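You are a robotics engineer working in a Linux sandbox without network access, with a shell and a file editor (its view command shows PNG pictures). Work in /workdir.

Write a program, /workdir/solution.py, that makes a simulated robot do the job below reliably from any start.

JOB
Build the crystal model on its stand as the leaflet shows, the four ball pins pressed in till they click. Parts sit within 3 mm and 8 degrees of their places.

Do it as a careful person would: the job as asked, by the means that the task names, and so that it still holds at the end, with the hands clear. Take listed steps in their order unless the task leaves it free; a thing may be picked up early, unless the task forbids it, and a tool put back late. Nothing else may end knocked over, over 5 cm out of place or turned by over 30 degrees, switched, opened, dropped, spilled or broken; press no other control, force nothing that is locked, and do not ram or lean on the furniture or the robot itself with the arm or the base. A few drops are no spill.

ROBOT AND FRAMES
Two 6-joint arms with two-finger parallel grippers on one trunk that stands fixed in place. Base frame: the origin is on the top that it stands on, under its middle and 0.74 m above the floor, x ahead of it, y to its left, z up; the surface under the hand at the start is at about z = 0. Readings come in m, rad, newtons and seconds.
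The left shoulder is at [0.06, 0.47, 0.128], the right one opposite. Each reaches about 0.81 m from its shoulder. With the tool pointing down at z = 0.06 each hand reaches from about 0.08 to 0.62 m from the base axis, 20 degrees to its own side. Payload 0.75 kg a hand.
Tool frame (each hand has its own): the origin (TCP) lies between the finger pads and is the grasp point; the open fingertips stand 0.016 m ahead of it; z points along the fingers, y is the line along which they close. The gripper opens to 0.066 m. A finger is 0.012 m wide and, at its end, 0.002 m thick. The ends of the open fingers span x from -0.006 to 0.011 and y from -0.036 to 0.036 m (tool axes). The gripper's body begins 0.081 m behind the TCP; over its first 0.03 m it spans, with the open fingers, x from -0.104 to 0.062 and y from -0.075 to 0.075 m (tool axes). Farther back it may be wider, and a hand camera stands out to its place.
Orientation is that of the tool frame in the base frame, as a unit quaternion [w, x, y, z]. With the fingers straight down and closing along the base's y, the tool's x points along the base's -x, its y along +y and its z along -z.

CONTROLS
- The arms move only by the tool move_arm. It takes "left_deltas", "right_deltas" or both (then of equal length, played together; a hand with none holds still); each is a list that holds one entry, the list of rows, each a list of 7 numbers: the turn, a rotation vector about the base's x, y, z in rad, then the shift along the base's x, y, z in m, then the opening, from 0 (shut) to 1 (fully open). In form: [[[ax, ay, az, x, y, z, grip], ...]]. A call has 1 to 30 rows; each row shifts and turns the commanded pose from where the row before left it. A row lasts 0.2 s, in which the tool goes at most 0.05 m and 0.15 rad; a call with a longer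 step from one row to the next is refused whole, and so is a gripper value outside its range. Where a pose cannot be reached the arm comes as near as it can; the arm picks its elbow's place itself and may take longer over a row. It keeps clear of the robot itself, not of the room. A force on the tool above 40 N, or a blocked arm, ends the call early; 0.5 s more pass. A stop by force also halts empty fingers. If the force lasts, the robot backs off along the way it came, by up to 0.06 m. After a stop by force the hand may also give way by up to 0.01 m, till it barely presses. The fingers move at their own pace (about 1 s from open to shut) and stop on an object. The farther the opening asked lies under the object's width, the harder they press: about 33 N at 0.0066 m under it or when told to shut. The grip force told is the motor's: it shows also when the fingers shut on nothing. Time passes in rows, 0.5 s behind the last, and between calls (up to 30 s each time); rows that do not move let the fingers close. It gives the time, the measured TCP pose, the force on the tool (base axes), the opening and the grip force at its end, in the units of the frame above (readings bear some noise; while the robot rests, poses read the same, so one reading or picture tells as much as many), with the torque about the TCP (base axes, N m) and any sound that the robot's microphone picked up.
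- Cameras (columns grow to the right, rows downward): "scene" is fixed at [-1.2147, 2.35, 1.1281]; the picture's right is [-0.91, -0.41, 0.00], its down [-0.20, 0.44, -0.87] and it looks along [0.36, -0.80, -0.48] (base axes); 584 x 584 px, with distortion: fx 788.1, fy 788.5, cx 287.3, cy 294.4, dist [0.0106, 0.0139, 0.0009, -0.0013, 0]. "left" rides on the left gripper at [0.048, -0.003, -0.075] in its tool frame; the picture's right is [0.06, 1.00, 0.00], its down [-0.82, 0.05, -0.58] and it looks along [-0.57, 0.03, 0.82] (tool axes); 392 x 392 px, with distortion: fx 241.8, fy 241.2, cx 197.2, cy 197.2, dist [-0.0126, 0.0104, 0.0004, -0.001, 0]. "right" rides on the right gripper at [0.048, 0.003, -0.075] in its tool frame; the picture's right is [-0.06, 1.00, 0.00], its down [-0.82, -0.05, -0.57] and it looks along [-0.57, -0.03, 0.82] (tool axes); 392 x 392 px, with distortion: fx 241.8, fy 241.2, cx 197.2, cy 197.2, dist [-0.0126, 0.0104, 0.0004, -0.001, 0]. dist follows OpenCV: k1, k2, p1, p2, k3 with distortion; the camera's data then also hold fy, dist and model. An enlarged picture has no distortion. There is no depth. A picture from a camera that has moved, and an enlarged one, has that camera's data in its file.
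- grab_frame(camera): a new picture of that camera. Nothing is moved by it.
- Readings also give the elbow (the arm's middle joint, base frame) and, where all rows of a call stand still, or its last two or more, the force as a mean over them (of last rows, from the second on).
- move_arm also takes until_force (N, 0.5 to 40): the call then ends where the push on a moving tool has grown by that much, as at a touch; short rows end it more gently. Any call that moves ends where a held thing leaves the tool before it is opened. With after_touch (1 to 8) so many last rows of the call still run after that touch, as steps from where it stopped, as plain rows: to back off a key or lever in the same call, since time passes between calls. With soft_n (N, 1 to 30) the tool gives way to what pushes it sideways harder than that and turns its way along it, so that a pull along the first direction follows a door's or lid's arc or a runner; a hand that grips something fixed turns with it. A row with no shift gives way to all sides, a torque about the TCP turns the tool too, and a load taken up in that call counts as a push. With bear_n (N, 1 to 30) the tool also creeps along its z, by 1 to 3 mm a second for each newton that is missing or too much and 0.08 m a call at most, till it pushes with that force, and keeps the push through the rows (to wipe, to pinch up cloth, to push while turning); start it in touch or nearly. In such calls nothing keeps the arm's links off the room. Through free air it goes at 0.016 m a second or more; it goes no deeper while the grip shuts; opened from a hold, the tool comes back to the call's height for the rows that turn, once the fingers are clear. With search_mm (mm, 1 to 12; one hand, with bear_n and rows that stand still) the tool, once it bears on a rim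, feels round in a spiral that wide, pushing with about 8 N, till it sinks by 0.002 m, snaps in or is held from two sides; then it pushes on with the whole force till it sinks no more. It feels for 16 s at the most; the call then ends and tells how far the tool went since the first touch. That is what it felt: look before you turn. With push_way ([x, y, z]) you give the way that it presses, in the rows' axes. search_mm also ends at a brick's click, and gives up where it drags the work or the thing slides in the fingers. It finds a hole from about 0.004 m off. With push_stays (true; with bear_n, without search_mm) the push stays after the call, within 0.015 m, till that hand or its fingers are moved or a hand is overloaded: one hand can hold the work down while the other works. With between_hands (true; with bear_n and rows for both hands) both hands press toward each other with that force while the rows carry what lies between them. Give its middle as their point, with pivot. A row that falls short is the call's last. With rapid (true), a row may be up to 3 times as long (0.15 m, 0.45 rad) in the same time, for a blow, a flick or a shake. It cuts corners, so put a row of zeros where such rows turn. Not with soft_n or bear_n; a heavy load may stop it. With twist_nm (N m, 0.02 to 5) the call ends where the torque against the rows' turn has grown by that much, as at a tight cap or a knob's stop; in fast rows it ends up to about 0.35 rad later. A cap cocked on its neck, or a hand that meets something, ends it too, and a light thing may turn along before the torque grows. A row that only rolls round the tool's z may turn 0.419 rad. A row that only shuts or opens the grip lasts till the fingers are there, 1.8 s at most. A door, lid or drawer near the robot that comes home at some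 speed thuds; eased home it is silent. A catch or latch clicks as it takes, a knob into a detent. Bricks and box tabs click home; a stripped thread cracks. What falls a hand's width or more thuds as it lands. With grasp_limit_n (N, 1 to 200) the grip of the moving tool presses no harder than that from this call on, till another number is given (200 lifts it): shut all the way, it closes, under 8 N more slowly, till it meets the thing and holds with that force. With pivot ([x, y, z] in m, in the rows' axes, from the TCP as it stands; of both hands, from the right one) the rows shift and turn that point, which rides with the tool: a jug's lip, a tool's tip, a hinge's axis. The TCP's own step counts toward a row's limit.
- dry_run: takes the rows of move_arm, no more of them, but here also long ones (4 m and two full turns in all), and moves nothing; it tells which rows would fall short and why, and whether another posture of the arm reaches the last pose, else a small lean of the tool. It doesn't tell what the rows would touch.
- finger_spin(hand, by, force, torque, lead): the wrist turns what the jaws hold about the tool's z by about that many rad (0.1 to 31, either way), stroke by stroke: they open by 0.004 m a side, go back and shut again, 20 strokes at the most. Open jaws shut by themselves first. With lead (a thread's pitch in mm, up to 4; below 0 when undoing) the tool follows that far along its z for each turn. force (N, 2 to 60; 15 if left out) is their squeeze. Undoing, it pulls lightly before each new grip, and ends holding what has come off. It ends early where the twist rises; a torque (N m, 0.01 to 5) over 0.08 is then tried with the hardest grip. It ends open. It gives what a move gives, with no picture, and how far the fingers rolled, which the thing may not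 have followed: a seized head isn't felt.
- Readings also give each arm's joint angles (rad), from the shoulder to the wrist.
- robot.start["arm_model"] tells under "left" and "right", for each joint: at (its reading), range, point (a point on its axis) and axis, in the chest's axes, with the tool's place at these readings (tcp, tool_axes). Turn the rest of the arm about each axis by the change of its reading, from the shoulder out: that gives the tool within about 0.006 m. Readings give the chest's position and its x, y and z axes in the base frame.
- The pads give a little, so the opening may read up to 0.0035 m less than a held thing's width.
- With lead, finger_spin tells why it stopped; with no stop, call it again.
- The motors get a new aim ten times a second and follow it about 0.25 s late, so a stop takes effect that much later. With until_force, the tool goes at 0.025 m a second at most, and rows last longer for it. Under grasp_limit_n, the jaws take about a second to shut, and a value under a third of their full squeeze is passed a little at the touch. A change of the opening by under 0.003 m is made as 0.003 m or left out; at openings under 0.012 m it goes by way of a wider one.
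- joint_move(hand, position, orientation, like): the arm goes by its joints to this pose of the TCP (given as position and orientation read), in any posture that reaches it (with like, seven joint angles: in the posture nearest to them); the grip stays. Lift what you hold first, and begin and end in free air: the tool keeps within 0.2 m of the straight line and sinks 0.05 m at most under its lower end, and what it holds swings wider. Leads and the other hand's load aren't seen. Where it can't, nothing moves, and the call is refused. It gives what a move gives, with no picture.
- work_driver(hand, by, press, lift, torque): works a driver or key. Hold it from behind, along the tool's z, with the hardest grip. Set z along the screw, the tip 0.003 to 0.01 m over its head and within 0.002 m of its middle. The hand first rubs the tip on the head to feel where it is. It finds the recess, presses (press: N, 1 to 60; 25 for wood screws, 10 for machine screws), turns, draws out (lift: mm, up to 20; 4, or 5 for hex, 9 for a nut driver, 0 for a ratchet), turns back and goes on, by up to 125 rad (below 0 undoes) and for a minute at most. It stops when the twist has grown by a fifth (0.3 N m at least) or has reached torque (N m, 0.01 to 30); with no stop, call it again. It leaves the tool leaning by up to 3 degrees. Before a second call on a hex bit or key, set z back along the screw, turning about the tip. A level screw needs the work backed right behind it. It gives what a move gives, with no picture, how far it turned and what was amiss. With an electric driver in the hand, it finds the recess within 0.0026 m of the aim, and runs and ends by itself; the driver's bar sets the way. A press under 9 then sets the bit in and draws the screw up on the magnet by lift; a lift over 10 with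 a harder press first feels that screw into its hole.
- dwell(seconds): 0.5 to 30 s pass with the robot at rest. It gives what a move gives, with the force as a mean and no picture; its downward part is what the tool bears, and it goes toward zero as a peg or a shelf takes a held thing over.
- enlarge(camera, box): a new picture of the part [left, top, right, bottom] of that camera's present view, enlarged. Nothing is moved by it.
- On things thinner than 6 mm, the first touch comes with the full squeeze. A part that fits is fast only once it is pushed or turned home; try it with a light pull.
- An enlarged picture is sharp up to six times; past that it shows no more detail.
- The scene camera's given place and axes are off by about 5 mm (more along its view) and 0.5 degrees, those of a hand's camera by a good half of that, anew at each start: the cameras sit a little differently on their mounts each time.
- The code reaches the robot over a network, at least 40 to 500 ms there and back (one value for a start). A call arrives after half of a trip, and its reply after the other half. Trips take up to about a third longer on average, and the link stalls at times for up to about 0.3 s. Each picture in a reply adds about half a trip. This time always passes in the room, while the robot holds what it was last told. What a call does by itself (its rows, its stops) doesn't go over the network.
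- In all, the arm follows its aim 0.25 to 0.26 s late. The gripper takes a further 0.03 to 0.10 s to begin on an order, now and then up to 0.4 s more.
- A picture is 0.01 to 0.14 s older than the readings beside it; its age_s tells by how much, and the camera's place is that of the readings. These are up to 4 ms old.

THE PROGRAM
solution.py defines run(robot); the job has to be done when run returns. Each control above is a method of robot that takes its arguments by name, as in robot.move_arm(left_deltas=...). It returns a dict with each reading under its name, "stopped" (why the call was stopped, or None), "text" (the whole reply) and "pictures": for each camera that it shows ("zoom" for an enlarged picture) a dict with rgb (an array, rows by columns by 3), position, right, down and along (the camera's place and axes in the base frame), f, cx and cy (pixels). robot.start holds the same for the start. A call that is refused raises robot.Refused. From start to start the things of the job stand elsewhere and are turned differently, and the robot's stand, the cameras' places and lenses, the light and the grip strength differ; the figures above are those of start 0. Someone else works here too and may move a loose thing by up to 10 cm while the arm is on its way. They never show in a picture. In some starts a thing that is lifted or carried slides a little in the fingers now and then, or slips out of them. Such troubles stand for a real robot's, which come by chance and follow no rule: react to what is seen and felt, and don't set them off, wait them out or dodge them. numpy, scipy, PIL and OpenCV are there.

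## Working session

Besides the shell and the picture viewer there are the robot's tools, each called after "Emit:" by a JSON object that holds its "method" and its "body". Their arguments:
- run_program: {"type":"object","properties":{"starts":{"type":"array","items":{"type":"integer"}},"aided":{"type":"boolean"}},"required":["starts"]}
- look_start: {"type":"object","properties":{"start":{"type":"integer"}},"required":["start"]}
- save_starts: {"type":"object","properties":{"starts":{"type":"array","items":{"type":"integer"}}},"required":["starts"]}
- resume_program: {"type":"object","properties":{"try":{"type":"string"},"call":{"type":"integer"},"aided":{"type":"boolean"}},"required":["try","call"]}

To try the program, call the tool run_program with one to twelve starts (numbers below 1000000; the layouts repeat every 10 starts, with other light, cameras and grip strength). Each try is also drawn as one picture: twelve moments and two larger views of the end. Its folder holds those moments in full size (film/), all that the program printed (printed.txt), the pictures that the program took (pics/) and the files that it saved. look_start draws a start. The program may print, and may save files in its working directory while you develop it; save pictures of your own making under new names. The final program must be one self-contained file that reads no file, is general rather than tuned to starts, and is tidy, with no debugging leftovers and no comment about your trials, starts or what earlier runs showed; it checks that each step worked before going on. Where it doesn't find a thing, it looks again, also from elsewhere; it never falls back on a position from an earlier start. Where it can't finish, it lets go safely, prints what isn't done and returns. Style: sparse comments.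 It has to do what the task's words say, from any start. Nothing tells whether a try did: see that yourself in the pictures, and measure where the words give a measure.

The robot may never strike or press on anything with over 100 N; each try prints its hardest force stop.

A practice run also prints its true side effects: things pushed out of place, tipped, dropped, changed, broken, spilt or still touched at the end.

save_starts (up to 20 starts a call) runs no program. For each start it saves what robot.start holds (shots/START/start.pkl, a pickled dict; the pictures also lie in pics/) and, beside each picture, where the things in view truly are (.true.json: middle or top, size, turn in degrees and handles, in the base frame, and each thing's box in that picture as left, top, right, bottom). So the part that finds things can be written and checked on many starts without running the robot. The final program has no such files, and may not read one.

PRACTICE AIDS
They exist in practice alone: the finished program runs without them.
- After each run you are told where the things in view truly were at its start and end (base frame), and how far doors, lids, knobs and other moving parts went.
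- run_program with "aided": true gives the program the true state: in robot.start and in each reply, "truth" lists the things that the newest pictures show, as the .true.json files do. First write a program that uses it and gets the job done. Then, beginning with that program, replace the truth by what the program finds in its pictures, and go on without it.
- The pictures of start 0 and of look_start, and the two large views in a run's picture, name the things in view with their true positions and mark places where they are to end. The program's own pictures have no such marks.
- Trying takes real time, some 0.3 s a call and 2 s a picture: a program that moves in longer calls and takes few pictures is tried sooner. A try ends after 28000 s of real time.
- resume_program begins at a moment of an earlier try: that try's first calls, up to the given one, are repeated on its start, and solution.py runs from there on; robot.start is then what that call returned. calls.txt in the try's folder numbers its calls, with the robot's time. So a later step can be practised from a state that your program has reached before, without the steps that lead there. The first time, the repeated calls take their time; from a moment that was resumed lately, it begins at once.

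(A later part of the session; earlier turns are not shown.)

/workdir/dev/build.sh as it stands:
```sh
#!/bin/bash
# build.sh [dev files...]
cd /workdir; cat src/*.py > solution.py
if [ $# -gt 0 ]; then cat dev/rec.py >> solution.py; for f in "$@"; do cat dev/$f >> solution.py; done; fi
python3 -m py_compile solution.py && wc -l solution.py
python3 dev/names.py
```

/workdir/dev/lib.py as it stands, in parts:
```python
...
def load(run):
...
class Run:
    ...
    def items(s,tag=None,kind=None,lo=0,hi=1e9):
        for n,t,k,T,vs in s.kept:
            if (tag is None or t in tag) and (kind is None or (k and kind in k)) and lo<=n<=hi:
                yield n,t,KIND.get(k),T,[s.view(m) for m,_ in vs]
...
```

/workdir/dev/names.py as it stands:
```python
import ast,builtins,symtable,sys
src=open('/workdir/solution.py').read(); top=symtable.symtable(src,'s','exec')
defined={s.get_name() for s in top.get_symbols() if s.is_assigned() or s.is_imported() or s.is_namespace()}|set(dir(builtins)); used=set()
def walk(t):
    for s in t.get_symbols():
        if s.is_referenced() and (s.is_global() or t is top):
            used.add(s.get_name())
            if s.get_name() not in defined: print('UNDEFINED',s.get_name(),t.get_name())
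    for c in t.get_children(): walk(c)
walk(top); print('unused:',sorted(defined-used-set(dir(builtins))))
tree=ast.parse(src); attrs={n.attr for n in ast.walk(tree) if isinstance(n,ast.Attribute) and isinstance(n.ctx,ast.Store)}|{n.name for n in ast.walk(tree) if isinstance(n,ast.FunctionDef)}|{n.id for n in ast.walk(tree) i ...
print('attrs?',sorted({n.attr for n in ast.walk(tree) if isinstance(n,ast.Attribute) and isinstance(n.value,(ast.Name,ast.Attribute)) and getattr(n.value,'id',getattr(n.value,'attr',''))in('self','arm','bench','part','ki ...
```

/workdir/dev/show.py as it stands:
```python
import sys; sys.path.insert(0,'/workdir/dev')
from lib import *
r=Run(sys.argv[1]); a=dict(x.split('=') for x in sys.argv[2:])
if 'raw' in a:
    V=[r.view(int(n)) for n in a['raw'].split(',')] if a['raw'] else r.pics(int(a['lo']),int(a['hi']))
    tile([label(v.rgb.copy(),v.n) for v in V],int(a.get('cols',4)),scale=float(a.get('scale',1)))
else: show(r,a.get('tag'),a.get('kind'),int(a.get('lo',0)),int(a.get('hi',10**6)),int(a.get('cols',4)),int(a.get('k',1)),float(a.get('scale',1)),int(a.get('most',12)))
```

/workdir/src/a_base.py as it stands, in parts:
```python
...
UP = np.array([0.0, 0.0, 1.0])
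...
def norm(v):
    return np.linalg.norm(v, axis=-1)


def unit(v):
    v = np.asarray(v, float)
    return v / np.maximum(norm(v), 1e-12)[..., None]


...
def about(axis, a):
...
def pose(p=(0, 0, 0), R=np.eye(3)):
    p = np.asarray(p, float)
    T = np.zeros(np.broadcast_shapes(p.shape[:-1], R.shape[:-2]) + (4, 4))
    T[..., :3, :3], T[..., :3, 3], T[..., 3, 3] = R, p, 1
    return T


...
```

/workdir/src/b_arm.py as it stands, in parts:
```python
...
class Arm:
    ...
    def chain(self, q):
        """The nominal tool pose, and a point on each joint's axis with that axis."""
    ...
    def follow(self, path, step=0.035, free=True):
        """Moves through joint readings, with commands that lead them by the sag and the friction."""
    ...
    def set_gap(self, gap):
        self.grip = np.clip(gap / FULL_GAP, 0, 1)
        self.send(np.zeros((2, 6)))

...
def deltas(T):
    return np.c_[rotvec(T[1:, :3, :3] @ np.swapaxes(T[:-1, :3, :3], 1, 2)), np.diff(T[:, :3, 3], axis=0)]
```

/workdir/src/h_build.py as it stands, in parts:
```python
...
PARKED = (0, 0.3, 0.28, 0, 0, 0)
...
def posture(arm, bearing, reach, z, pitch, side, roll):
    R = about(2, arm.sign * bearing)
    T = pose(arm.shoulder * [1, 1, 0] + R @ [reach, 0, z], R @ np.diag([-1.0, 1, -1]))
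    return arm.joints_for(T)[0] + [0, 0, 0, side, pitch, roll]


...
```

```bash
cd /workdir && ls shots | tr '\n' ' '; cat dev/x_dry.py; cd dev; cat > t.py <<'E'
import json,glob,numpy as np,pickle
for s in range(20):
    try: things={}
    except: pass
    for f in glob.glob(f'/workdir/shots/{s}/pics/*.true.json'):
        d=json.load(open(f)); d=d if isinstance(d,list) else d.get('things',d)
        for t in d:
            p=t.get('middle') or t.get('top')
            if p: things[(t['name'],tuple(np.round(p,3)))]=t
    out=[]
    for (n,p),t in things.items():
        r=min(np.hypot(p[0]-.06,p[1]-y) for y in(.47,-.47))
        if r<.175: out.append(f'{n[:9]}({p[0]:.3f},{p[1]:.3f}) r={r:.3f}')
    print(s,len(things),out)
st=pickle.load(open('/workdir/shots/0/start.pkl','rb')); print(st['arm_model']['left']['range'])
E
python3 t.py
```

```text
0 1 10 11 12 13 14 15 16 17 18 19 2 3 4 5 6 7 8 9 def main(b):
    arm = b.arms[1]; rng = np.random.default_rng(1); out = []
    b.arms[0].follow([posture(b.arms[0], *PARKED)])
    arm.follow([posture(arm, 0.7, 0.3, 0.25, 0, 0, 0)])
    while len(out) < 700:
        R = TURNS[rng.integers(len(TURNS))]
        if len(out) % 3:
            p = arm.shoulder * [1, 1, 0] + heading(rng.uniform(0, 1.6)) * rng.uniform(0.11, 0.24) + UP * rng.uniform(0.015, 0.12)
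        else:
            p = np.array([rng.uniform(0.03, 0.17), rng.uniform(-0.16, 0.1), rng.uniform(0.015, 0.25)])
        q, ok = arm.joints_for(pose(p, R))
        if not ok or clearance(hand_spheres(arm, q, 0.066), b.bench.fixtures + [solid(pose(arm.shoulder * [1, 1, 0]), (0, 0, 0.07), (0, 0, 0.05), 0.07)]) < 0.002: continue
        rows = deltas(arm.chain(np.linspace(arm.command, q, 20))[0])
        r = b.robot.r.dry_run(right_deltas=[[[*map(float, row), 1.0] for row in rows]])
        out.append((q, r['text']))
    print(list(r), {t[:200] for _, t in out[:6]})
    pickle.dump(out, open('dry.pkl', 'wb'))
0 0 []
1 0 []
2 0 []
3 0 []
4 0 []
5 0 []
6 0 []
7 0 []
8 0 []
9 0 []
10 0 []
11 0 []
12 0 []
13 0 []
14 0 []
15 0 []
16 0 []
17 0 []
18 0 []
19 0 []
[[-3.05433, 3.05433], [-1.81514, 1.22173], [0.0, 0.0], [0.03491, 3.10669], [-3.05433, 3.05433], [-1.8326, 2.19911], [-3.05433, 3.05433]]
```

```bash
cd /workdir && find shots/1 -type f; f=$(find shots/1 -name "*scene*true.json"); head -c 700 $f; python3 - <<'E'
import json,glob,numpy as np,pickle
for s in range(20):
    things={}
    for f in glob.glob(f'/workdir/shots/{s}/**/*true.json',recursive=True):
        d=json.load(open(f)); d=d if isinstance(d,list) else d.get('things',d)
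        if isinstance(d,dict): d=[dict(v,name=k) for k,v in d.items()]
        for t in d:
            p=next((t[k] for k in t if k.startswith(('middle','top','cent'))),None)
            if p: things[(t['name'],tuple(np.round(p,3)))]=t
    out=[]
    for (n,p),t in things.items():
        r=min(np.hypot(p[0]-.06,p[1]-y) for y in(.47,-.47))
        if r<.175: out.append(f'{n[:9]}({p[0]:.3f},{p[1]:.3f}) r={r:.3f}')
    print(s,len(things),out)
E
```

```text
shots/1/start.pkl
shots/1/pics/000_scene.png
shots/1/pics/000_left.json
shots/1/pics/000_left.png
shots/1/pics/000_scene.json
shots/1/pics/000_scene.true.json
shots/1/pics/000_right.true.json
shots/1/pics/000_right.png
shots/1/pics/000_left.true.json
shots/1/pics/000_right.json
{"time_s": 0.0, "things": [{"name": "crystal model stand", "centre": [0.294, -0.039, 0.075], "size": [0.15, 0.15, 0.151], "yaw": -172.0, "tilt": 0, "foot_top_z": [0.0, 0.151], "box": [354, 257, 422, 323]}, {"name": "green bead", "centre": [0.252, 0.255, 0.025], "size": [0.034, 0.034, 0.032], "yaw": 5.0, "tilt": 2, "foot_top_z": [0.008, 0.042], "box": [350, 265, 359, 274]}, {"name": "green bead", "centre": [0.321, 0.427, 0.016], "size": [0.034, 0.034, 0.032], "yaw": 127.0, "tilt": 0, "foot_top_z": [0.0, 0.032], "box": [359, 253, 368, 261]}, {"name": "green bead", "centre": [0.097, 0.351, 0.016], "size": [0.034, 0.034, 0.032], "yaw": -171.0, "tilt": 0, "foot_top_z": [0.0, 0.032], "box": [305, 0 16 ['green bea(0.069,0.310) r=0.160']
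1 16 ['green bea(0.097,0.351) r=0.125']
2 16 []
3 16 ['green bea(0.188,0.494) r=0.130']
4 16 []
5 16 ['green bea(0.088,0.337) r=0.136', 'red bead(0.148,0.364) r=0.138']
6 16 ['green bea(0.116,0.355) r=0.128']
7 16 ['green bea(0.204,0.497) r=0.147']
8 16 ['green bea(0.063,0.320) r=0.150', 'red bead(0.199,0.498) r=0.142']
9 16 ['green bea(0.125,0.330) r=0.154']
10 16 []
11 16 []
12 16 []
13 16 ['green bea(0.188,0.494) r=0.130']
14 16 []
15 16 ['green bea(0.088,0.337) r=0.136', 'red bead(0.148,0.363) r=0.139']
16 16 ['green bea(0.116,0.355) r=0.128']
17 16 ['green bea(0.204,0.497) r=0.147', 'red bead(0.044,0.340) r=0.131']
18 16 ['green bea(0.063,0.320) r=0.150', 'red bead(0.199,0.498) r=0.142']
19 16 []
```

```bash
cd /workdir/dev && cat > t.py <<'E'
from lib import *
import re
r=Run('013_start51'); arm=Arm(r.arms['right'].robot,'right')
D=pickle.load(open('/workdir/runs/012_start0/dry.pkl','rb'))
rows=[]
for q,t in D:
    T=arm.chain(q)[0]; p=T[:3,3]-arm.shoulder*[1,1,0]; rr=norm(p[:2])
    if rr<.165 and p[2]<.07:
        out=unit(p*[1,1,0]); tan=np.cross(UP,out)
        m=re.search(r'short by ([\d.]+) m and ([\d.]+)',t)
        rows.append((rr,p[2],np.degrees(np.arctan2(p[1],p[0])),np.degrees(np.arctan2(-T[:3,2]@out,-T[2,2])),np.degrees(np.arcsin(T[:3,2]@tan)),np.degrees(np.arctan2(T[:3,0]@tan,T[:3,0]@out)),q[2],'ok' if 'every' in t else len(re.findall(r'\d+',t.split('(')[0]))))
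rows.sort()
print('r z bearing inlean sidelean camdir q2')
for x in rows: print('%.3f %.3f %4.0f %4.0f %4.0f %5.0f %.2f %s'%x)
E
python3 t.py
```

```text
r z bearing inlean sidelean camdir q2
0.111 0.045   84   18   -7    36 2.65 3
0.111 0.070   42   18   23  -105 2.60 3
0.111 0.061   26   24  -30   140 2.57 3
0.112 0.038   83   36  -10   -93 2.52 3
0.112 0.032   72   28  -26  -150 2.58 2
0.113 0.062   70   35   15   119 2.50 3
0.115 0.052   49   23   17   146 2.59 3
0.115 0.032   43   17  -10    48 2.67 4
0.115 0.058   45   36  -11    50 2.49 3
0.116 0.037   88   42  -17   157 2.46 1
0.118 0.069   67   33  -19   166 2.49 1
0.125 0.043   18   24  -40    54 2.55 3
0.125 0.044   36   16   43  -147 2.59 3
0.126 0.067    9   36  -11  -122 2.44 2
0.126 0.028   10   18    8    37 2.64 3
0.126 0.036    8   26  -12  -110 2.55 3
0.126 0.064   30   19   -5  -165 2.56 1
0.127 0.030   60   25   28   136 2.55 2
0.129 0.042   24   24   16   -39 2.55 2
0.129 0.046   51   33  -18   -27 2.47 1
0.130 0.026   78   27  -11  -170 2.55 ok
0.131 0.036   70   37  -29    -5 2.46 ok
0.131 0.070   61   22  -41     5 2.52 ok
0.132 0.057   57   37    7  -114 2.43 2
0.137 0.053   10   41   22  -127 2.39 1
0.139 0.064   60   19   -5  -165 2.53 ok
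0.141 0.024   49   29   36    93 2.48 2
0.141 0.029   42   28   -7  -161 2.50 ok
0.143 0.057   57   11   44    53 2.56 2
0.143 0.057   38   41  -21   -55 2.36 1
0.145 0.063   17   19    1  -151 2.51 ok
0.145 0.059   10   31   22  -142 2.42 ok
0.146 0.035   64   37   28     6 2.40 ok
0.146 0.059   18   40  -23   -51 2.36 ok
0.147 0.038   77    1  -19   -76 2.70 2
0.149 0.028   50   -2   19   161 2.73 ok
0.149 0.058   61   32  -34    99 2.41 ok
0.149 0.063   19   19  -32   108 2.49 1
0.150 0.028   74   -0  -19   152 2.72 1
0.154 0.050   15   31   34   -83 2.41 ok
0.154 0.066   24   13   44   151 2.51 ok
0.157 0.038   53    8   37   163 2.57 ok
0.158 0.062   83   20   21    -4 2.46 ok
0.158 0.035    1   43  -15  -169 2.31 ok
0.159 0.044   45   45   -5    18 2.28 ok
0.159 0.032   62   28   -8   160 2.43 ok
0.160 0.034   71   37   -6  -110 2.35 ok
0.160 0.050   75   35  -14   158 2.35 ok
0.162 0.057   87    9    3  -117 2.56 ok
0.162 0.053    2    9   -3   -17 2.56 ok
0.163 0.066   20  -12   44   139 2.64 1
0.164 0.065   89    6   19  -105 2.56 ok
0.165 0.055   65    3   45   155 2.55 ok
0.165 0.064   51   33  -18   -27 2.33 ok
```

```bash
cd /workdir && cat > dev/x_dry.py <<'E'
def main(b):
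    import re
    out = []
    for arm in b.arms: arm.follow([posture(arm, *PARKED)])
    def limit(arm, bearing, z, lean, cam, grip, side=0):
        B = about(2, arm.sign * np.radians(bearing))
        R = B @ about(1, np.radians(lean)) @ about(0, np.radians(side)) @ about(2, np.radians(cam)) @ np.diag([1.0, -1, -1])
        rs = np.r_[0.25, 0.17, np.arange(0.15, 0.0955, -0.002)]
        T = pose(arm.shoulder * [1, 1, 0] + np.outer(rs, B[:, 0]) + z * UP, R)
        T[0, 2, 3] = 0.2
        rows = deltas(np.r_[[arm.chain(arm.command)[0]], T])
        try: t = b.robot.r.dry_run(**{arm.side + '_deltas': [[[*map(float, row), grip] for row in rows]]})['text']
        except Exception as e: t = 'refused ' + str(e)
        m = re.search(r'\(row (\d+): ([^;]*); short by ([\d.]+)', t)
        out.append((arm.side, bearing, z, lean, cam, side, grip, round(arm.gap, 3), rs[int(m[1]) - 1] if m else 0, m[2] if m else t, float(m[3]) if m else 0))
    for arm in b.arms:
        for bearing in (-10, 10, 22, 33, 45, 56, 67, 78, 90, 100): limit(arm, bearing, 0.02, 30, 180, 1.0)
    arm = b.arms[0]
    for real in (0.066, 0.04, 0.0):
        arm.set_gap(real)
        for grip in (1.0, 0.0):
            for lean in (10, 20, 30, 45, 60, 75):
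                for cam in (180, 135, 90, 20): limit(arm, 45, 0.02, lean, cam, grip)
    arm.set_gap(0.066)
    for z in (-0.01, 0.005, 0.03, 0.04, 0.06, 0.08, 0.1, 0.12):
        for lean in (30, 60): limit(arm, 45, z, lean, 180, 1.0)
    for side in (20, 40):
        for lean in (20, 40):
            for cam in (180, 160, 200): limit(arm, 45, 0.02, lean, cam, 1.0, side)
    pickle.dump(out, open('dry.pkl', 'wb'))
E
dev/build.sh x_dry.py
```

```text
2028 solution.py
unused: ['run']
attrs? ['sum']
```

Emit:
{"method": "run_program", "body": {"starts": [1,3], "aided": true}}

```text
start 1: the program ran to its end; ended at 95 s after 198 calls; force stops 0; side effects: none; picture: runs/014_start1/film.png
truly, at the start (base frame, m): crystal model stand middle [0.294, -0.039, 0.075], turned -172.0 degrees; green bead middle [0.252, 0.255, 0.025], turned 5.0 degrees; green bead middle [0.321, 0.427, 0.016], turned 127.0 degrees; green bead middle [0.097, 0.351, 0.016], turned -171.0 degrees; green bead middle [0.349, 0.168, 0.025], turned 155.0 degrees; red bead middle [0.097, 0.125, 0.014], turned -130.0 degrees; green bead middle [0.409, 0.21, 0.025], turned 115.0 degrees; green bead middle [0.488, 0.041, 0.017], turned -15.0 degrees; green bead middle [0.24, 0.068, 0.017], turned -9.0 degrees; green bead middle [0.409, 0.117, 0.025], turned 26.0 degrees; red bead middle [0.341, 0.337, 0.023], turned -49.0 degrees; grey spindle bead middle [0.394, 0.36, 0.045], turned 31.0 degrees; black spacer tube middle [0.248, -0.257, 0.039], turned -90.0 degrees; black spacer tube middle [0.308, -0.258, 0.039], turned -90.0 degrees; black spacer tube middle [0.368, -0.258, 0.039], turned -90.0 degrees; black spacer tube middle [0.428, -0.259, 0.039], turned -90.0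 degrees
truly, at the end (base frame, m): crystal model stand middle [0.294, -0.039, 0.075], turned -172.0 degrees; green bead middle [0.252, 0.255, 0.025], turned 5.0 degrees; green bead middle [0.321, 0.427, 0.016], turned 127.0 degrees; green bead middle [0.097, 0.351, 0.016], turned -171.0 degrees; green bead middle [0.349, 0.168, 0.025], turned 155.0 degrees; green bead middle [0.409, 0.21, 0.025], turned 115.0 degrees; green bead middle [0.488, 0.041, 0.017], turned -15.0 degrees; green bead middle [0.24, 0.068, 0.017], turned -9.0 degrees; green bead middle [0.409, 0.117, 0.025], turned 26.0 degrees; red bead middle [0.341, 0.337, 0.023], turned -49.0 degrees; grey spindle bead middle [0.394, 0.36, 0.045], turned 31.0 degrees; black spacer tube middle [0.248, -0.257, 0.039], turned -90.0 degrees; black spacer tube middle [0.308, -0.258, 0.039], turned -90.0 degrees; black spacer tube middle [0.368, -0.258, 0.039], turned -90.0 degrees; black spacer tube middle [0.428, -0.259, 0.039], turned -90.0 degrees; white square frame middle [0.392, -0.394, 0.021], turned -90.0 degrees
fitted 0 cpu 1 wall 88 halts 0

start 3: the program ran to its end; ended at 37 s after 198 calls; force stops 0; side effects: none; picture: runs/014_start3/film.png
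truly, at the start (base frame, m): crystal model stand middle [0.303, 0.012, 0.075], turned 47.0 degrees; green bead middle [0.188, 0.494, 0.017], turned 50.0 degrees; green bead middle [0.26, 0.371, 0.025], turned -90.0 degrees; green bead middle [0.445, 0.269, 0.025], turned -36.0 degrees; red bead middle [0.121, 0.288, 0.014], turned 0.0 degrees; green bead middle [0.325, 0.309, 0.025], turned -90.0 degrees; green bead middle [0.374, 0.251, 0.025], turned 139.0 degrees; green bead middle [0.267, 0.579, 0.017], turned 167.0 degrees; green bead middle [0.468, 0.366, 0.025], turned -74.0 degrees; red bead middle [0.294, 0.249, 0.023], turned 150.0 degrees; grey spindle bead middle [0.404, 0.403, 0.045], turned 46.0 degrees; black spacer tube middle [0.252, -0.16, 0.039], turned -88.0 degrees; black spacer tube middle [0.312, -0.158, 0.039], turned -88.0 degrees; black spacer tube middle [0.372, -0.156, 0.039], turned -88.0 degrees; black spacer tube middle [0.432, -0.154, 0.039], turned -88.0 degrees; white square frame middle [0.402, -0.29, 0.021], turned -88.0 degrees
truly, at the end (base frame, m): crystal model stand middle [0.303, 0.012, 0.075], turned 47.0 degrees; green bead middle [0.188, 0.494, 0.017], turned 50.0 degrees; green bead middle [0.26, 0.371, 0.025], turned -90.0 degrees; green bead middle [0.445, 0.269, 0.025], turned -36.0 degrees; red bead middle [0.121, 0.288, 0.014], turned 0.0 degrees; green bead middle [0.325, 0.309, 0.025], turned -90.0 degrees; green bead middle [0.374, 0.251, 0.025], turned 139.0 degrees; green bead middle [0.267, 0.579, 0.017], turned 167.0 degrees; green bead middle [0.468, 0.366, 0.025], turned -74.0 degrees; red bead middle [0.294, 0.249, 0.023], turned 150.0 degrees; grey spindle bead middle [0.404, 0.403, 0.045],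 turned 46.0 degrees; black spacer tube middle [0.372, -0.156, 0.039], turned -88.0 degrees; black spacer tube middle [0.432, -0.154, 0.039], turned -88.0 degrees; white square frame middle [0.402, -0.29, 0.021], turned -88.0 degrees; red ball pin middle [0.288, -0.313, 0.019], turned -41.0 degrees; red ball pin middle [0.171, -0.24, 0.01], turned -140.0 degrees
fitted 0 cpu 1 wall 56 halts 0
```

```bash
cd /workdir && python3 - <<'E'
import pickle,numpy as np
np.set_printoptions(linewidth=200)
A=[pickle.load(open(f'runs/014_start{s}/dry.pkl','rb')) for s in(1,3)]
print({o[9][:60] for o in A[0]})
for D in A:
    v=np.array([round(o[8]*1000) for o in D])
    print('bearing L',v[:10],'R',v[10:20])
    w=v[20:164].reshape(3,2,6,4)
    for i in range(3):
        for j in range(2): print('real',D[20+48*i][7],'grip',1-j,' | '.join(' '.join(map(str,x)) for x in w[i,j]))
    print('z',v[164:180].reshape(8,2).T); print('side',v[180:].reshape(4,3).tolist())
E
```

```text
{'every row is in reach', 'joint 6 at its end (1 is at the shoulder)', "the arm would meet the robot's body", 'joint 5 at its end (1 is at the shoulder)'}
bearing L [116 116 116 114 116 116 114 110 112 112] R [116 116 116 114 116 116 114 110 112 114]
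real 0.066 grip 1 126 150 150 250 | 118 150 150 250 | 116 142 150 250 | 114 142 150 250 | 250 250 250 250 | 250 250 250 250
real 0.066 grip 0 126 150 150 250 | 118 150 150 250 | 116 142 150 250 | 114 142 150 250 | 250 250 250 250 | 250 250 250 250
real 0.04 grip 1 130 150 150 250 | 122 144 142 250 | 120 136 138 250 | 116 134 136 250 | 250 250 250 250 | 250 250 250 250
real 0.04 grip 0 130 150 150 250 | 122 144 142 250 | 120 136 138 250 | 116 134 136 250 | 250 250 250 250 | 250 250 250 250
real 0.0 grip 1 132 142 130 250 | 124 132 122 250 | 120 124 118 250 | 118 122 116 250 | 250 250 250 250 | 250 250 250 250
real 0.0 grip 0 132 142 130 250 | 124 132 122 250 | 120 124 118 250 | 118 122 116 250 | 250 250 250 250 | 250 250 250 250
z [[124 110 120 124 126 126 106   0]
 [250 250 250 250 250 250 250 250]]
side [[118, 124, 132], [112, 124, 126], [116, 120, 128], [108, 124, 122]]
bearing L [118 116 116 114 116 116 114 110 112 112] R [118 116 116 114 116 118 114 110 112 112]
real 0.066 grip 1 126 150 150 250 | 118 150 150 250 | 116 142 150 250 | 114 142 150 250 | 250 250 250 250 | 250 250 250 250
real 0.066 grip 0 126 150 150 250 | 118 150 150 250 | 116 142 150 250 | 114 142 150 250 | 250 250 250 250 | 250 250 250 250
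real 0.04 grip 1 130 150 150 250 | 122 144 142 250 | 120 136 138 250 | 118 134 138 250 | 250 250 250 250 | 250 250 250 250
real 0.04 grip 0 130 150 150 250 | 122 144 142 250 | 120 136 138 250 | 118 134 138 250 | 250 250 250 250 | 250 250 250 250
real 0.0 grip 1 132 142 130 250 | 124 132 124 250 | 122 124 120 250 | 120 122 116 250 | 250 250 250 250 | 250 250 250 250
real 0.0 grip 0 132 142 130 250 | 124 132 124 250 | 122 124 120 250 | 120 122 116 250 | 250 250 250 250 | 250 250 250 250
z [[124 110 120 124 126 126 104   0]
 [250 250 250 250 250 250 250 250]]
side [[118, 124, 132], [114, 124, 126], [116, 120, 130], [110, 124, 122]]
```

```bash
cd /workdir && for s in 50 51 53 58; do grep -B12 -E "did not go on|fell short" runs/013_start$s/notes.txt | grep -E "HALT|entered|hold|hover" | sed "s/^/$s /" | cut -c1-140; done; python3 dev/show.py 013_start50 tag=hold lo=517 hi=577 most=12 scale=0.8
```

```text
50 518 hold True [-10.69 -2.78 0.7 -1.34 0.17 -1.44]
50 520 hold True [ 7.51 -98.81 -0.19 -2.39 -0.12 -0.54]
50 521 hover stand 0.88 108 {'brass': 11, 'wood': 48, 'light': 36} [-0.62 -0.59 3.21 0.88 -0.05 0.2 ]
50 526 hold True [ 0.06 26.63 -0.09 -0.27 0.03 1.7 ]
50 530 hold True [ 3.07 7.95 -0. -0.79 0.03 0.55]
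50 532 hold True [ -1.09 -26.31 -0.14 0.94 -0.36 -1.92]
50 532 entered [[-0.08 -0.48 -0.11]] [ 7.2 17.5 11.6]
50 533 HALT the black tube did not go on
50 571 hold True [10.79 13.38 -3.78 -0.58 -0.16 0.4 ]
50 573 hold True [-11.73 -96.01 3.79 -1.04 0.11 -0.46]
50 574 hover stand 0.944 72 {'brass': 9, 'wood': 19, 'light': 40} [-0.37 -0.34 -0.18 0.07 -0.83 -0.07]
50 578 HALT the right arm fell short
51 184 hold True [-4.05 5.72 1.08 0.68 -0.02 0.36]
51 186 hold True [ 2.36 -7.04 -1.12 0.4 -0.14 -1.17]
51 187 hover stand 0.848 125 {'brass': 16, 'wood': 40, 'light': 50} [ 0.04 0.32 -2.33 0.01 0.17 -0.06]
51 190 hold True [ 2.2 -0.78 -0.68 -0.03 0.21 -0.12]
51 192 hold True [ 0.11 1.68 0.05 -0.08 0.1 0.41]
51 192 entered [[ 1.32 -3.03 0.4 ]] [ 8.6 -16.6 11.7]
51 193 HALT the grey spindle did not go on
53 766 hold False [0. 0. 0. 0. 0. 0.]
53 769 hold True [ -32.36 -149.15 -21.96 -1.15 -1.57 -4.35]
53 772 hold True [ 17.6 214.63 10.85 2.42 0.26 2.56]
53 773 hover stand 0.729 48 {'wood': 25, 'light': 10} [-0.27 0.13 0.15 0.11 0.12 -0.04]
53 781 hold False [0. 0. 0. 0. 0. 0.]
53 783 hold True [ 1.97 78.66 1.44 2.16 1.88 2.5 ]
53 783 entered [[-3.89 5.17 -8.02]] [ 7.3 22.8 7. ]
53 784 HALT the black tube did not go on
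53 786 hold True [-1.96 5.28 -0.76 0.05 0.62 0.14]
53 788 hold False [0. 0. 0. 0. 0. 0.]
53 789 hold False [0. 0. 0. 0. 0. 0.]
53 790 hover stand 0.763 76 {'wood': 34, 'light': 24} [ 0.31 0. -2.56 -0.41 0.4 -0.05]
53 796 hold False [0. 0. 0. 0. 0. 0.]
53 798 hold True [ -12.95 -120.73 -5.1 -3.88 -0.1 -0.78]
53 798 entered [[ 5.1 -5.11 0.91]] [ 8. 21.8 11.3]
53 799 HALT the black tube did not go on
53 800 hold True [ 18.04 -172.69 9.63 -3.18 -2.35 -3.05]
53 802 hold False [0. 0. 0. 0. 0. 0.]
53 803 hold False [0. 0. 0. 0. 0. 0.]
53 804 hover stand 0.681 47 {'wood': 23, 'light': 9} [-0.23 -0.03 2.68 0.33 -0.03 -0.16]
53 807 hold False [0. 0. 0. 0. 0. 0.]
53 809 hold True [ 19.47 196.37 11.65 3.42 1.32 3.2 ]
53 809 entered [[ -8.39 8.1 -12.1 ]] [ 1.4 -1.1 2.7]
53 810 HALT the black tube did not go on
58 200 hold True [-75.74 194.76 -34.05 1.46 0.48 -1.21]
58 202 hold True [ -85.32 -146.95 8.94 -0.39 -0.34 -0.67]
58 203 hover stand 0.694 111 {'brass': 6, 'wood': 52, 'light': 19} [ 0.09 0.61 1.22 -0.21 -0.2 0.32]
58 206 hold True [16.42 54.54 -7.51 0.38 0.05 0.12]
58 208 hold True [ 45.12 -54.76 20.77 -0.36 0.19 -0.25]
58 208 entered [[-1.9 3.3 0.36]] [10. -7. 11.9]
58 209 HALT the green bead did not go on
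```

View /workdir/v/a.png

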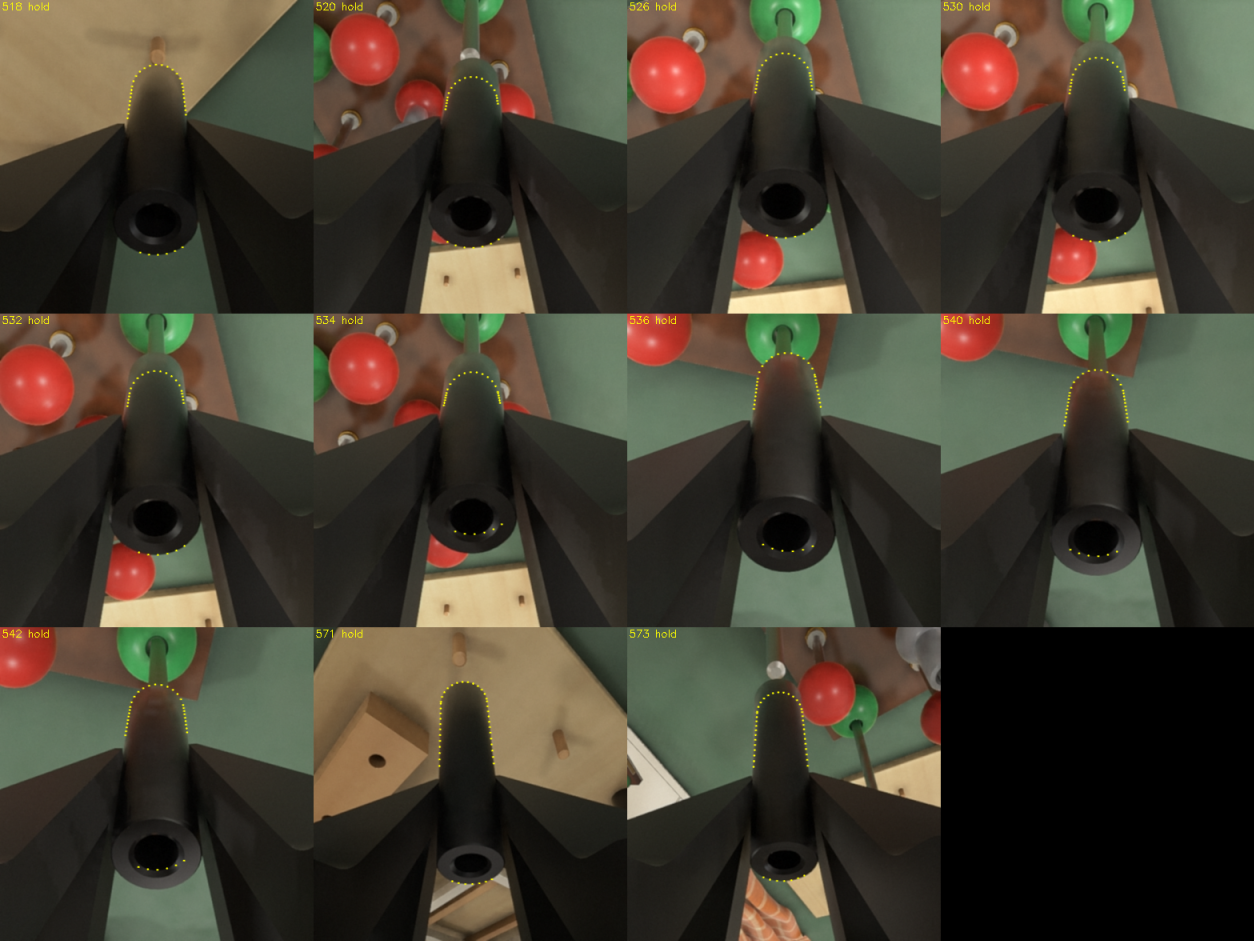

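```bash
cd /workdir && cat src/c_wfit.py; sed -n 1,95p src/c_view.py
```

```text
# ---------------------------------------------------------------- outlines
# An outline is a list of (layer, points, tangents, outward directions) in a thing's own frame.

def ring(layer, centre, radius, n=20, sign=1, keep=None):
    out = circle(n) if keep is None else circle(n)[keep(circle(n))]
    return layer, centre + radius * out, np.cross(UP, out), sign * out


def line(layer, a, b, out, n=16):
    return layer, np.linspace(a, b, n), np.tile(unit(np.subtract(b, a)), (n, 1)), np.tile(out, (n, 1))


def slab(layer, eye, a, b, z):
    """The top edges of a board, but for those whose side faces the eye squarely."""
    half, lines = np.array([a, b, 0]), []
    for out in heading(np.arange(4) * np.pi / 2):
        middle, along = out * half + z * UP, 0.95 * np.cross(UP, out) * half
        if out @ unit(eye - middle) < 0.15:
            lines.append(line(layer, middle - along, middle + along, out, 24))
    return lines


def flanks(layer, eye, radius, z0, z1, n=16):
    bearing, wide = np.arctan2(eye[1], eye[0]), np.arccos(min(radius / (norm(eye[:2]) + 1e-9), 1))
    sides = heading(bearing + np.array([-wide, wide])) if wide > 0.3 else []
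    return [line(layer, radius * out + z0 * UP, radius * out + z1 * UP, out, n) for out in sides]


def ends(layer, eye, radius, half):
    """The arcs of a cylinder's two ends that belong to its silhouette."""
    return [ring(layer, s * half * UP, radius, 28, keep=lambda out: (out @ eye > radius) != (s * eye[2] > half))
            for s in (-1, 1)]


def limb(layer, eye, radius, clear=1.0, n=64):
    tip = radius / norm(eye)
    out = (circle(n) * np.sqrt(max(1 - tip * tip, 0)) + tip * UP) @ swing(UP, eye).T
    out = out[np.abs(out[:, 2]) <= clear]
    return layer, radius * out, np.cross(unit(eye), out), out


def toward(eye, axis):
    """Orientations with these z axes whose x axes are turned to the eye."""
    side = unit(np.cross(axis, eye) + [0, 1e-9, 0])
    return np.stack([np.cross(side, axis), side, axis], -1)


def turned(lines, R):
    return [(line[0], *(values @ R.T for values in line[1:])) for line in lines]


def shown(line, eye, spheres):
    """The stretch of a line that is neither before nor behind these spheres."""
    ray, to = unit(line[1] - eye), spheres[:, :3] - eye
    keep = np.all(norm(to) ** 2 - (ray @ to.T) ** 2 > spheres[:, 3] ** 2, 1)
    return (line[0], *(values[keep] for values in line[1:]))


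def traced(view, outline, T, solids):
    """The outline's points that this picture shows, with their pixels and outward normals."""
    for layer, X, tangent, out in outline(apply(inv(T), view.eye)):
        uv, along, outward = (view.project(apply(T, X + 1e-4 * d)) for d in (0, tangent, out))
        normal = unit(along - uv)[:, ::-1] * [1, -1]
        normal *= np.sign(np.sum(normal * (outward - uv), 1))[:, None]
        X = apply(T, X)
        keep = view.sees(uv) & ~hidden(view.eye, X, solids)
        if keep.any():
            yield layer, X[keep], uv[keep], normal[keep]


def hidden(eye, X, solids):
    if solids is None or not len(solids) or not len(X):
        return np.zeros(len(X), bool)
    ray, to = unit(X - eye), solids[:, :3] - eye
    depth = ray @ to.T
    return np.any((norm(to) ** 2 - depth ** 2 < solids[:, 3] ** 2) & (depth > 0)
                  & (depth < norm(X - eye)[:, None] - 0.004), 1)


class Fit:
    """Moves an outline onto the edges in the pictures, starting from a pose known to within a spread."""

    def __init__(self, outline, T, views, spread, reach=0.004, solids=None, start=None):
        guess, prior = T, np.diag(1 / np.asarray(spread, float) ** 2)
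        T = guess if start is None else start
        for scale in (1, 1, 0.6, 0.6, 0.35, 0.2, 0, 0):
            H, g, self.points, self.hits = np.zeros((6, 6)), np.zeros(6), 0, {}
            for view in views:
                for layer, X, uv, normal in traced(view, outline, T, solids):
                    depth = (X - view.eye) @ view.T[:3, 2]
                    pixels = max(2.5, scale * reach * view.f / depth.mean(), 0.0004 * view.f / depth.mean())
                    step, fall = edge_steps(view, layer, uv, normal, pixels)
                    plane = np.c_[normal * view.f, -np.sum(normal * (uv - view.centre), 1)] @ view.T[:3, :3].T
                    J = np.c_[np.cross(X - T[:3, 3], plane), plane] / depth[:, None]
                    w = np.clip(fall / 0.08 - 0.3, 0, 1) / (1 + (step / (0.45 * pixels)) ** 2) ** 2
                    H += J.T @ (J * w[:, None]) / (0.5 * pixels) ** 2
                    g += J.T @ (w * step) / (0.5 * pixels) ** 2
                    self.points += len(X)
                    self.hits[layer] = self.hits.get(layer, 0) + int(np.sum(w > 0.25))
            T = nudged(T, np.linalg.solve(H + prior, g - prior @ offset(T, guess)))
        self.T, self.information = T, H
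        self.support = sum(self.hits.values()) / max(self.points, 25)


def best_patch(image, X, weight, reach, yaws):
    """Where, and at which yaw, a pattern (+1 inside, -1 around it) fits a top view best."""
    cell = X[1, 0, 0] - X[0, 0, 0]
    k = np.arange(-int(reach / cell), int(reach / cell) + 1) * cell
    grid = np.stack(np.meshgrid(k, k, indexing="ij"), -1)
    known, values = np.isfinite(image).astype(np.float32), np.nan_to_num(image).astype(np.float32)
    best = (-np.inf, None)
    for yaw in yaws:
        kernel, score, share = weight(*np.moveaxis(grid @ about(2, yaw)[:2, :2], -1, 0)), 0, 1
        for sign in (1, -1):
            part = (kernel * sign > 0).astype(np.float32)
            total, count = (cv2.filter2D(a, -1, part / part.sum(), borderType=cv2.BORDER_CONSTANT)
                            for a in (values, known))
            score, share = score + sign * total / np.maximum(count, 0.05), np.minimum(share, count)
        score = score * np.sqrt(share.clip(0)) * (share > 0.2)
        i, j = np.unravel_index(score.argmax(), score.shape)
        if score[i, j] > best[0]:
            best = (score[i, j], flat(*X[i, j, :2], yaw))
    return best[1]


def rectangle(a, b, band=0.01):
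    def weight(x, y):
        d = np.maximum(np.abs(x) - a, np.abs(y) - b)
        return -np.sign(d) * (np.abs(d) < band)
    return weight, np.hypot(a + band, b + band)


# ---------------------------------------------------------------- pictures

FINGER_HULL = np.array([[x, y, z] for z, xs, ys in ((0.018, (-0.004, 0.009), (-0.0015, 0.004)),
                                                    (-0.06, (-0.025, 0.031), (0.0, 0.023))) for x in xs for y in ys])


class View:
    """A picture of a hand camera, placed by its arm's calibration."""

    def __init__(self, arm, picture):
        self.arm, self.q, self.gap, self.rgb = arm, arm.q, arm.gap, picture["rgb"]
        self.f, self.centre = picture["f"], np.array([picture["cx"], picture["cy"]])
        self.reading = camera_pose(picture)
        self.layers, self.found = {}, {}
        self.place()
        self.free = np.ones(self.rgb.shape[:2], np.float32)
        for side in (-1, 1):
            self.hide(apply(arm.tool_at(self.q), (FINGER_HULL + [0, self.gap / 2, 0]) * [1, side, 1]))

    def place(self):
        self.T = self.arm.camera_at(self.q, self.reading)
        self.eye = self.T[:3, 3]

    def hide(self, X):
        cv2.fillConvexPoly(self.free, cv2.convexHull(self.project(X).clip(-3e4, 3e4).astype(np.int32)), 0)

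    def project(self, X):
        Y = (X - self.eye) @ self.T[:3, :3]
        return Y[..., :2] / np.maximum(Y[..., 2:], 1e-3) * self.f + self.centre

    def rays(self, uv):
        return unit(np.concatenate([(uv - self.centre) / self.f, np.ones_like(uv[..., :1])], -1))

    def layer(self, name, blur=0.7):
        """An image in which the named material stands out bright."""
        if (name, blur) not in self.layers:
            green, warm, light = shades(self.rgb, blur)
            layer = LAYERS[name](green - self.arm.cast[0], warm - self.arm.cast[1], light)
            self.layers[name, blur] = layer.astype(np.float32)
        return self.layers[name, blur]

    def edges(self, blur):
        """The direction of the edge at each pixel, faint or strong, as a vector of the doubled angle."""
        if ("edges", blur) not in self.layers:
            dy, dx = np.gradient(self.layer("any", blur), axis=(0, 1))
            power = np.sum(dx * dx + dy * dy, 2)
            scale = np.sqrt(power * (cv2.dilate(power, np.ones((3, 3))) + 4 * np.median(power))) + 1e-9
            self.layers["edges", blur] = np.dstack([np.sum(dx * dx - dy * dy, 2), np.sum(2 * dx * dy, 2)]) / scale[..., None]
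        return self.layers["edges", blur]

    def balls(self, colour):
        if colour not in self.found:
            self.found[colour] = find_balls(self, colour)
        return self.found[colour]

    def sees(self, uv):
        return sample(self.free, uv) > 0.99


BALL_LEVELS = {"green": 0.45, "red": 0.26}
LAYERS = {
    "any": lambda green, warm, light: np.dstack([0.6 * green, 0.3 * warm, 0.6 * light]),
    "green": lambda green, warm, light: green - 0.5 * np.maximum(warm, 0),
    "red": lambda green, warm, light: -green,
    "warm": lambda green, warm, light: warm,
    "light": lambda green, warm, light: light,
    "dark": lambda green, warm, light: -light,
    "wood": lambda green, warm, light: 0.5 * warm - green,
    "brass": lambda green, warm, light: green + 0.3 * warm + 0.3 * light,
    "grey": lambda green, warm, light: -np.hypot(green, 0.4 * np.maximum(warm, 0)).clip(0, 0.3),
    "white": lambda green, warm, light: 0.25 * light - np.hypot(green, 0.4 * np.maximum(warm, 0)).clip(0, 0.3),
}


def shades(rgb, blur):
    r, g, b = cv2.split(np.log(cv2.GaussianBlur(rgb.astype(np.float32), (0, 0), blur) + 8))
    return g - (r + b) / 2, r - b, (r + g + b) / 3


def colour_cast(views):
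    """How far the table's green is tinted in these pictures."""
    green, warm, _ = np.concatenate([np.reshape(shades(view.rgb[:140], 2), (3, -1)) for view in views], 1)
    count, greens, warms = np.histogram2d(green, warm, (28, 35), ((0.06, 0.34), (-0.3, 0.4)))
    i, j = np.unravel_index(ndimage.gaussian_filter(count, 1.5).argmax(), count.shape)
    return greens[i] - 0.175, warms[j] + 0.01


def sample(image, uv):
    points = uv.reshape(-1, 2).astype(np.float32)
    grid = np.pad(points, ((0, 1024 - len(points) % 1024), (0, 0))).reshape(-1, 1024, 2)
    values = cv2.remap(image, grid, None, cv2.INTER_LINEAR).reshape((-1,) + image.shape[2:])
    return values[:len(points)].reshape(uv.shape[:-1] + image.shape[2:])
```

```bash
cd /workdir && sed -n 62,124p src/e_find.py; sed -n 178,191p src/e_find.py; cat dev/geofit.py
```

```text
        across = (radius + 0.003) * unit(np.cross(X[:, -1] - X[:, 0], X[:, 0] - view.eye))[:, None]
        uv = view.project(np.array([X, X - across, X + across]))
        seen = view.sees(uv).all(0) & ~hidden(view.eye, X.reshape(-1, 3), solids).reshape(X.shape[:2])
        middle, one, other = sample(view.layer(layer), uv)
        if layer == "any":
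            contrast = np.sqrt(np.sum((middle - one) * (middle - other), -1).clip(0)) - 0.3 * norm(one - other)
        else:
            contrast = middle - np.maximum(one, other)
        total += np.sum(np.clip(contrast / 0.2, 0, 1) * seen, 1)
        count += seen.sum(1)
    return total / (count + 0.2 * count.max() + 1)


def mark_scores(views, kind, centre, axes, solids=NOTHING):
    """How clearly the bore of a bead, or the shaft and collar of a pin, would show along each axis."""
    points, tangents, outs = (np.concatenate([line[i] for line in kind.marks()]) for i in (1, 2, 3))
    total, count = np.zeros(len(axes)), np.zeros(len(axes))
    for view in views:
        eye = view.eye - centre
        upward = axes * np.sign(axes @ eye)[:, None] if kind.flips else axes
        R = np.swapaxes(toward(eye, upward), 1, 2)
        X = centre + points @ R
        uv, along, outward = (view.project(X + 1e-4 * d) for d in (0, tangents @ R, outs @ R))
        normal = unit(along - uv)[..., ::-1] * [1, -1]
        normal *= np.sign(np.sum(normal * (outward - uv), -1))[..., None]
        blur = round(0.5 + 0.00015 * view.f / norm(eye), 1)
        if kind.flips:
            inside, outside = sample(view.layer("dark", 1.0), np.array([uv - 1.5 * blur * normal, uv + 1.5 * blur * normal]))
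            match = (inside - outside) / (np.abs(inside - outside) + 0.1)
            weight = np.clip(2.5 * upward @ unit(eye) - 0.8, 0, 1)[:, None]
        else:
            (x, y), edges = np.moveaxis(normal, -1, 0), sample(view.edges(blur), uv)
            match = edges[..., 0] * (x * x - y * y) + edges[..., 1] * 2 * x * y
            weight = ~hidden(view.eye, X.reshape(-1, 3), np.r_[solids, [[*centre, 1.1 * kind.ball]]]).reshape(match.shape)
        weight = weight * view.sees(uv + 3 * normal) * view.sees(uv - 3 * normal)
        total += np.mean(weight * match, 1)
        count += weight.mean(1)
    return total / (count + 0.25) if kind.flips else 0.08 + (total - 0.08 * count) / len(views)


def axis_of(views, kind, centre, guess, cone, solids=NOTHING):
    """The likeliest axis within a cone, and its score."""
    spacing = 0.0008 / kind.foot
    for cone, spacing in ((cone, spacing), (2 * spacing, spacing / 5)):
        axes = globe(int(4 * np.pi / spacing ** 2), (1 - np.cos(cone)) / 2) @ swing(UP, guess).T
        scores = mark_scores(views, kind, centre, axes, solids)
        guess = axes[scores.argmax()]
    return guess, scores.max()


def shaft_of(views, centre, solids):
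    """The axis of a pin that rests with its ball at the centre, and its score."""
    views, axes = facing(views, centre), globe(6000)
    axes = axes[np.abs(centre[2] - PIN.foot * axes[:, 2] - 0.037) < 0.038]
    X = centre - axes[:, None] * np.linspace(0.02, PIN.foot - 0.004, 10)[:, None]
    scores, tries = streaks(views, "any", X, PIN.stem, np.r_[solids, [[*centre, PIN.ball + 0.002]]]), []
    for _ in range(3):
        guess = axes[scores.argmax()]
        tries.append(axis_of(views, PIN, centre, guess, 0.12, solids))
        scores[angle(axes, guess) < 0.17] = -1
    return max(tries, key=lambda entry: entry[1])


    poses, views = np.concatenate(poses), facing(views, X)
    spine = np.linspace(-0.95, 0.95, 12) * kind.foot
    scores = streaks(views, kind.layer, apply(poses, spine[np.abs(spine) > kind.ball, None] * UP), kind.stem, solids)
    return poses[scores.argmax()]


def frame_guesses(views, low, high):
    def weight(x, y):
        off = np.abs(np.maximum(np.abs(x), np.abs(y)) - 0.05)
        return (off < 0.003) * 1.0 - (np.abs(off - 0.009) < 0.003)

    for z in (0.021, 0.013, 0.004):
        image, X = top_view(views, "white", z + 0.003, low, high)
        yield shifted(best_patch(image, X, weight, 0.09, np.radians(np.arange(0, 90, 3))), z * UP)
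from lib import *
def geofit(outline,G,keys,groups,spread,rounds=((.003,)*2+(.0015,)*2+(0,)*3),solids=None):
    """groups: list of [views,T]; fits G[keys] and the poses"""
    for reach in rounds:
        n=len(keys); H=np.eye(n)*1e4; g=np.zeros(n); per=[]; res={}
        for grp in groups:
            views,T=grp; A=np.zeros((6+n,6+n)); b=np.zeros(6+n); A[:6,:6]=np.diag(1/np.array(spread)**2)
            for view in views:
                eye=apply(inv(T),view.eye); base=outline(eye); ds=[]
                for k in keys:
                    G[k]+=1e-7; ds.append(outline(eye)); G[k]-=1e-7
                for i,(layer,X,tan,out) in enumerate(base):
                    if not len(X): continue
                    uv,al,ou=(view.project(apply(T,X+1e-4*d)) for d in (0,tan,out))
                    normal=unit(al-uv)[:,::-1]*[1,-1]; normal*=np.sign(np.sum(normal*(ou-uv),1))[:,None]
                    Y=apply(T,X); depth=(Y-view.eye)@view.T[:3,2]
                    if not view.sees(uv).any(): continue
                    px=max(2.5,max(reach,.0004)*view.f/depth.mean())
                    step,fall=edge_steps(view,layer,uv,normal,px)
                    plane=np.c_[normal*view.f,-np.sum(normal*(uv-view.centre),1)]@view.T[:3,:3].T/depth[:,None]
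                    J=np.c_[np.cross(Y-T[:3,3],plane),plane,np.array([np.sum(((d[i][1]-X)/1e-7)@T[:3,:3].T*plane,1) for d in ds]).T]
                    w=np.clip(fall/.08-.3,0,1)/(1+(step/(.45*px))**2)**2/(.5*px)**2
                    A+=J.T@(J*w[:,None]); b+=J.T@(w*step); res.setdefault(layer,[]).extend((step*depth/view.f)[fall>.06])
            Ai=np.linalg.inv(A[:6,:6]); H+=A[6:,6:]-A[6:,:6]@Ai@A[:6,6:]; g+=b[6:]-A[6:,:6]@Ai@b[:6]; per.append((Ai,A[:6,6:],b[:6]))
        d=np.linalg.solve(H,g)
        for k,x in zip(keys,d): G[k]+=x
        for grp,(Ai,B,b) in zip(groups,per): grp[1]=nudged(grp[1],Ai@(b-B@d))
        print({k:round(float(G[k]*1000),2) for k in keys},{l:round(float(np.median(np.abs(r))*1000),3) for l,r in res.items()})
```

```bash
cd /workdir && sed -n 96,125p src/c_view.py; awk '/==== white frame/{f=1} f' runs/013_start53/notes.txt | grep -v -E "refused" | cut -c1-190 | head -32; python3 dev/show.py 013_start53 kind=frame most=12 scale=0.8
```

```text
def edge_steps(view, name, uv, normal, reach):
    """How far along each normal the layer falls off most steeply, and by how much."""
    s = np.arange(-np.ceil(reach) - 2, np.ceil(reach) + 2.1, 0.5)
    profile = sample(view.layer(name), uv[:, None] + s[:, None] * normal[:, None])
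    fall, s = profile[:, :-6] - profile[:, 6:], s[3:-3]
    if name == "any":
        fall = norm(fall)
    k = np.argmax(fall * np.exp(-0.5 * (s / reach) ** 2), 1)
    step, fall, window = s[k], fall[np.arange(len(k)), k], np.arange(-2.5, 2.6, 0.5)
    for _ in range(2):
        line = uv[:, None] + (step[:, None] + window)[..., None] * normal[:, None]
        colours = sample(view.rgb, line).astype(float)
        rise = np.sum(np.diff(colours, axis=1) * (colours[:, -1:] - colours[:, :1]), -1).clip(0) ** 2 + 1e-6
        step = step + rise @ (window[1:] - 0.25) / rise.sum(1)
    return step, fall * view.sees(line[:, 0]) * view.sees(line[:, -1])


def cone_through(rays):
    n = np.linalg.lstsq(rays, np.ones(len(rays)), rcond=None)[0]
    return unit(n), np.arccos(min(1 / norm(n), 1 - 1e-9))


def find_balls(view, colour):
    """Round things of a colour, each as its direction in the camera's frame and its angular radius."""
    level = BALL_LEVELS[colour]
    layer, rng, found = view.layer(colour), np.random.default_rng(0), []
    mask = cv2.morphologyEx((layer > level).astype(np.uint8), cv2.MORPH_OPEN, np.ones((3, 3)))
    for contour in cv2.findContours(mask, cv2.RETR_EXTERNAL, cv2.CHAIN_APPROX_NONE)[0]:
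        rays = view.rays(contour[:, 0].astype(float))
851 ==== white frame 1
856 inspect white frame [ 411.15 -279.62 21.56] [0. 0. 1.] 0.545
857 plan right 1.1 0.92 lean 0.248 [-0. 0. -1.] [ 3. 50. 9.] 0.024 [0.31 0.02 0.12] 0
860 last look 0.512 [-3.37 -1.25 -1.56 0.77 0.23 -0.92]
864 gripped 6.8 [ 3.23 -0.27 -3.51 0.64 1.83 0.92] [-3.3 -1.2 1.5]
865 ==== white frame 1
866 held fit 0.586 29 [0.61 0.45 0.5 0.45 0.44 0.03 0.2 ]
866 hold True [-3.26 1.18 1.05 0.69 -0.89 -0.55]
868 held fit 0.517 29 [0.43 0.52 0.52 0.53 0.5 0.22 0.27]
868 hold False [0. 0. 0. 0. 0. 0.]
869 held fit 0.654 26 [0.43 0.57 0.28 0.1 0.18 0.11 0.08]
869 hold True [ 32.36 -271.66 -4.76 2.39 -0.13 0.12]
870 hover stand 0.691 55 {'brass': 13, 'wood': 19, 'light': 6} [ 0.22 -0.35 0.28 0.35 -0.27 -0.08]
875 held fit 0.485 33 [0.47 0.5 0.45 0.31 0.5 0.15 0.2 ]
875 hold False [0. 0. 0. 0. 0. 0.]
877 held fit 0.615 26 [0.57 0.46 0.59 0.34 0.24 0.16 0.24]
877 hold True [-16.76 71.65 -5.09 -0.69 0.27 -1.72]
877 entered [[ -1.62 0.33 -16.2 ] [ -1.33 -0.54 -8.72] [ -0.56 -0.53 -10.13] [ -0.85 0.34 -17.62]] [-0.4 2.2 6. ]
878 down 0 [ 2.99 3.86 3.36 -0.49 0.81 2.91] [ 2.5 0.5 15.8]
881 seated 0.37 100 [-11.43 -11.99 -11.55 0.23 -0.18 0.97]
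883 seated 0.322 239 [-7.17 1.17 -2.74 0.12 0.36 0.82]
885 seated 0.405 259 [-10.88 -10.99 -2.95 0.31 0.24 1.58]
887 seated 0.496 278 [ 2.12 1.38 -2.19 0.57 0.63 0.44]
889 HALT a part has gone from its place
889 ==== white frame 1
895 stock {'green bead': 2}
895 ==== white frame 1
897 seated 0.435 115 [-8.87 12.28 -2.03 0.27 -0.25 1.95]
899 seated 0.46 276 [ 7.07 16.1 1.18 0.2 0.14 0.94]
901 seated 0.519 308 [4.06 4.14 1.36 0.27 0.46 0.56]
903 HALT a part has gone from its place
903 ==== white frame 1
```

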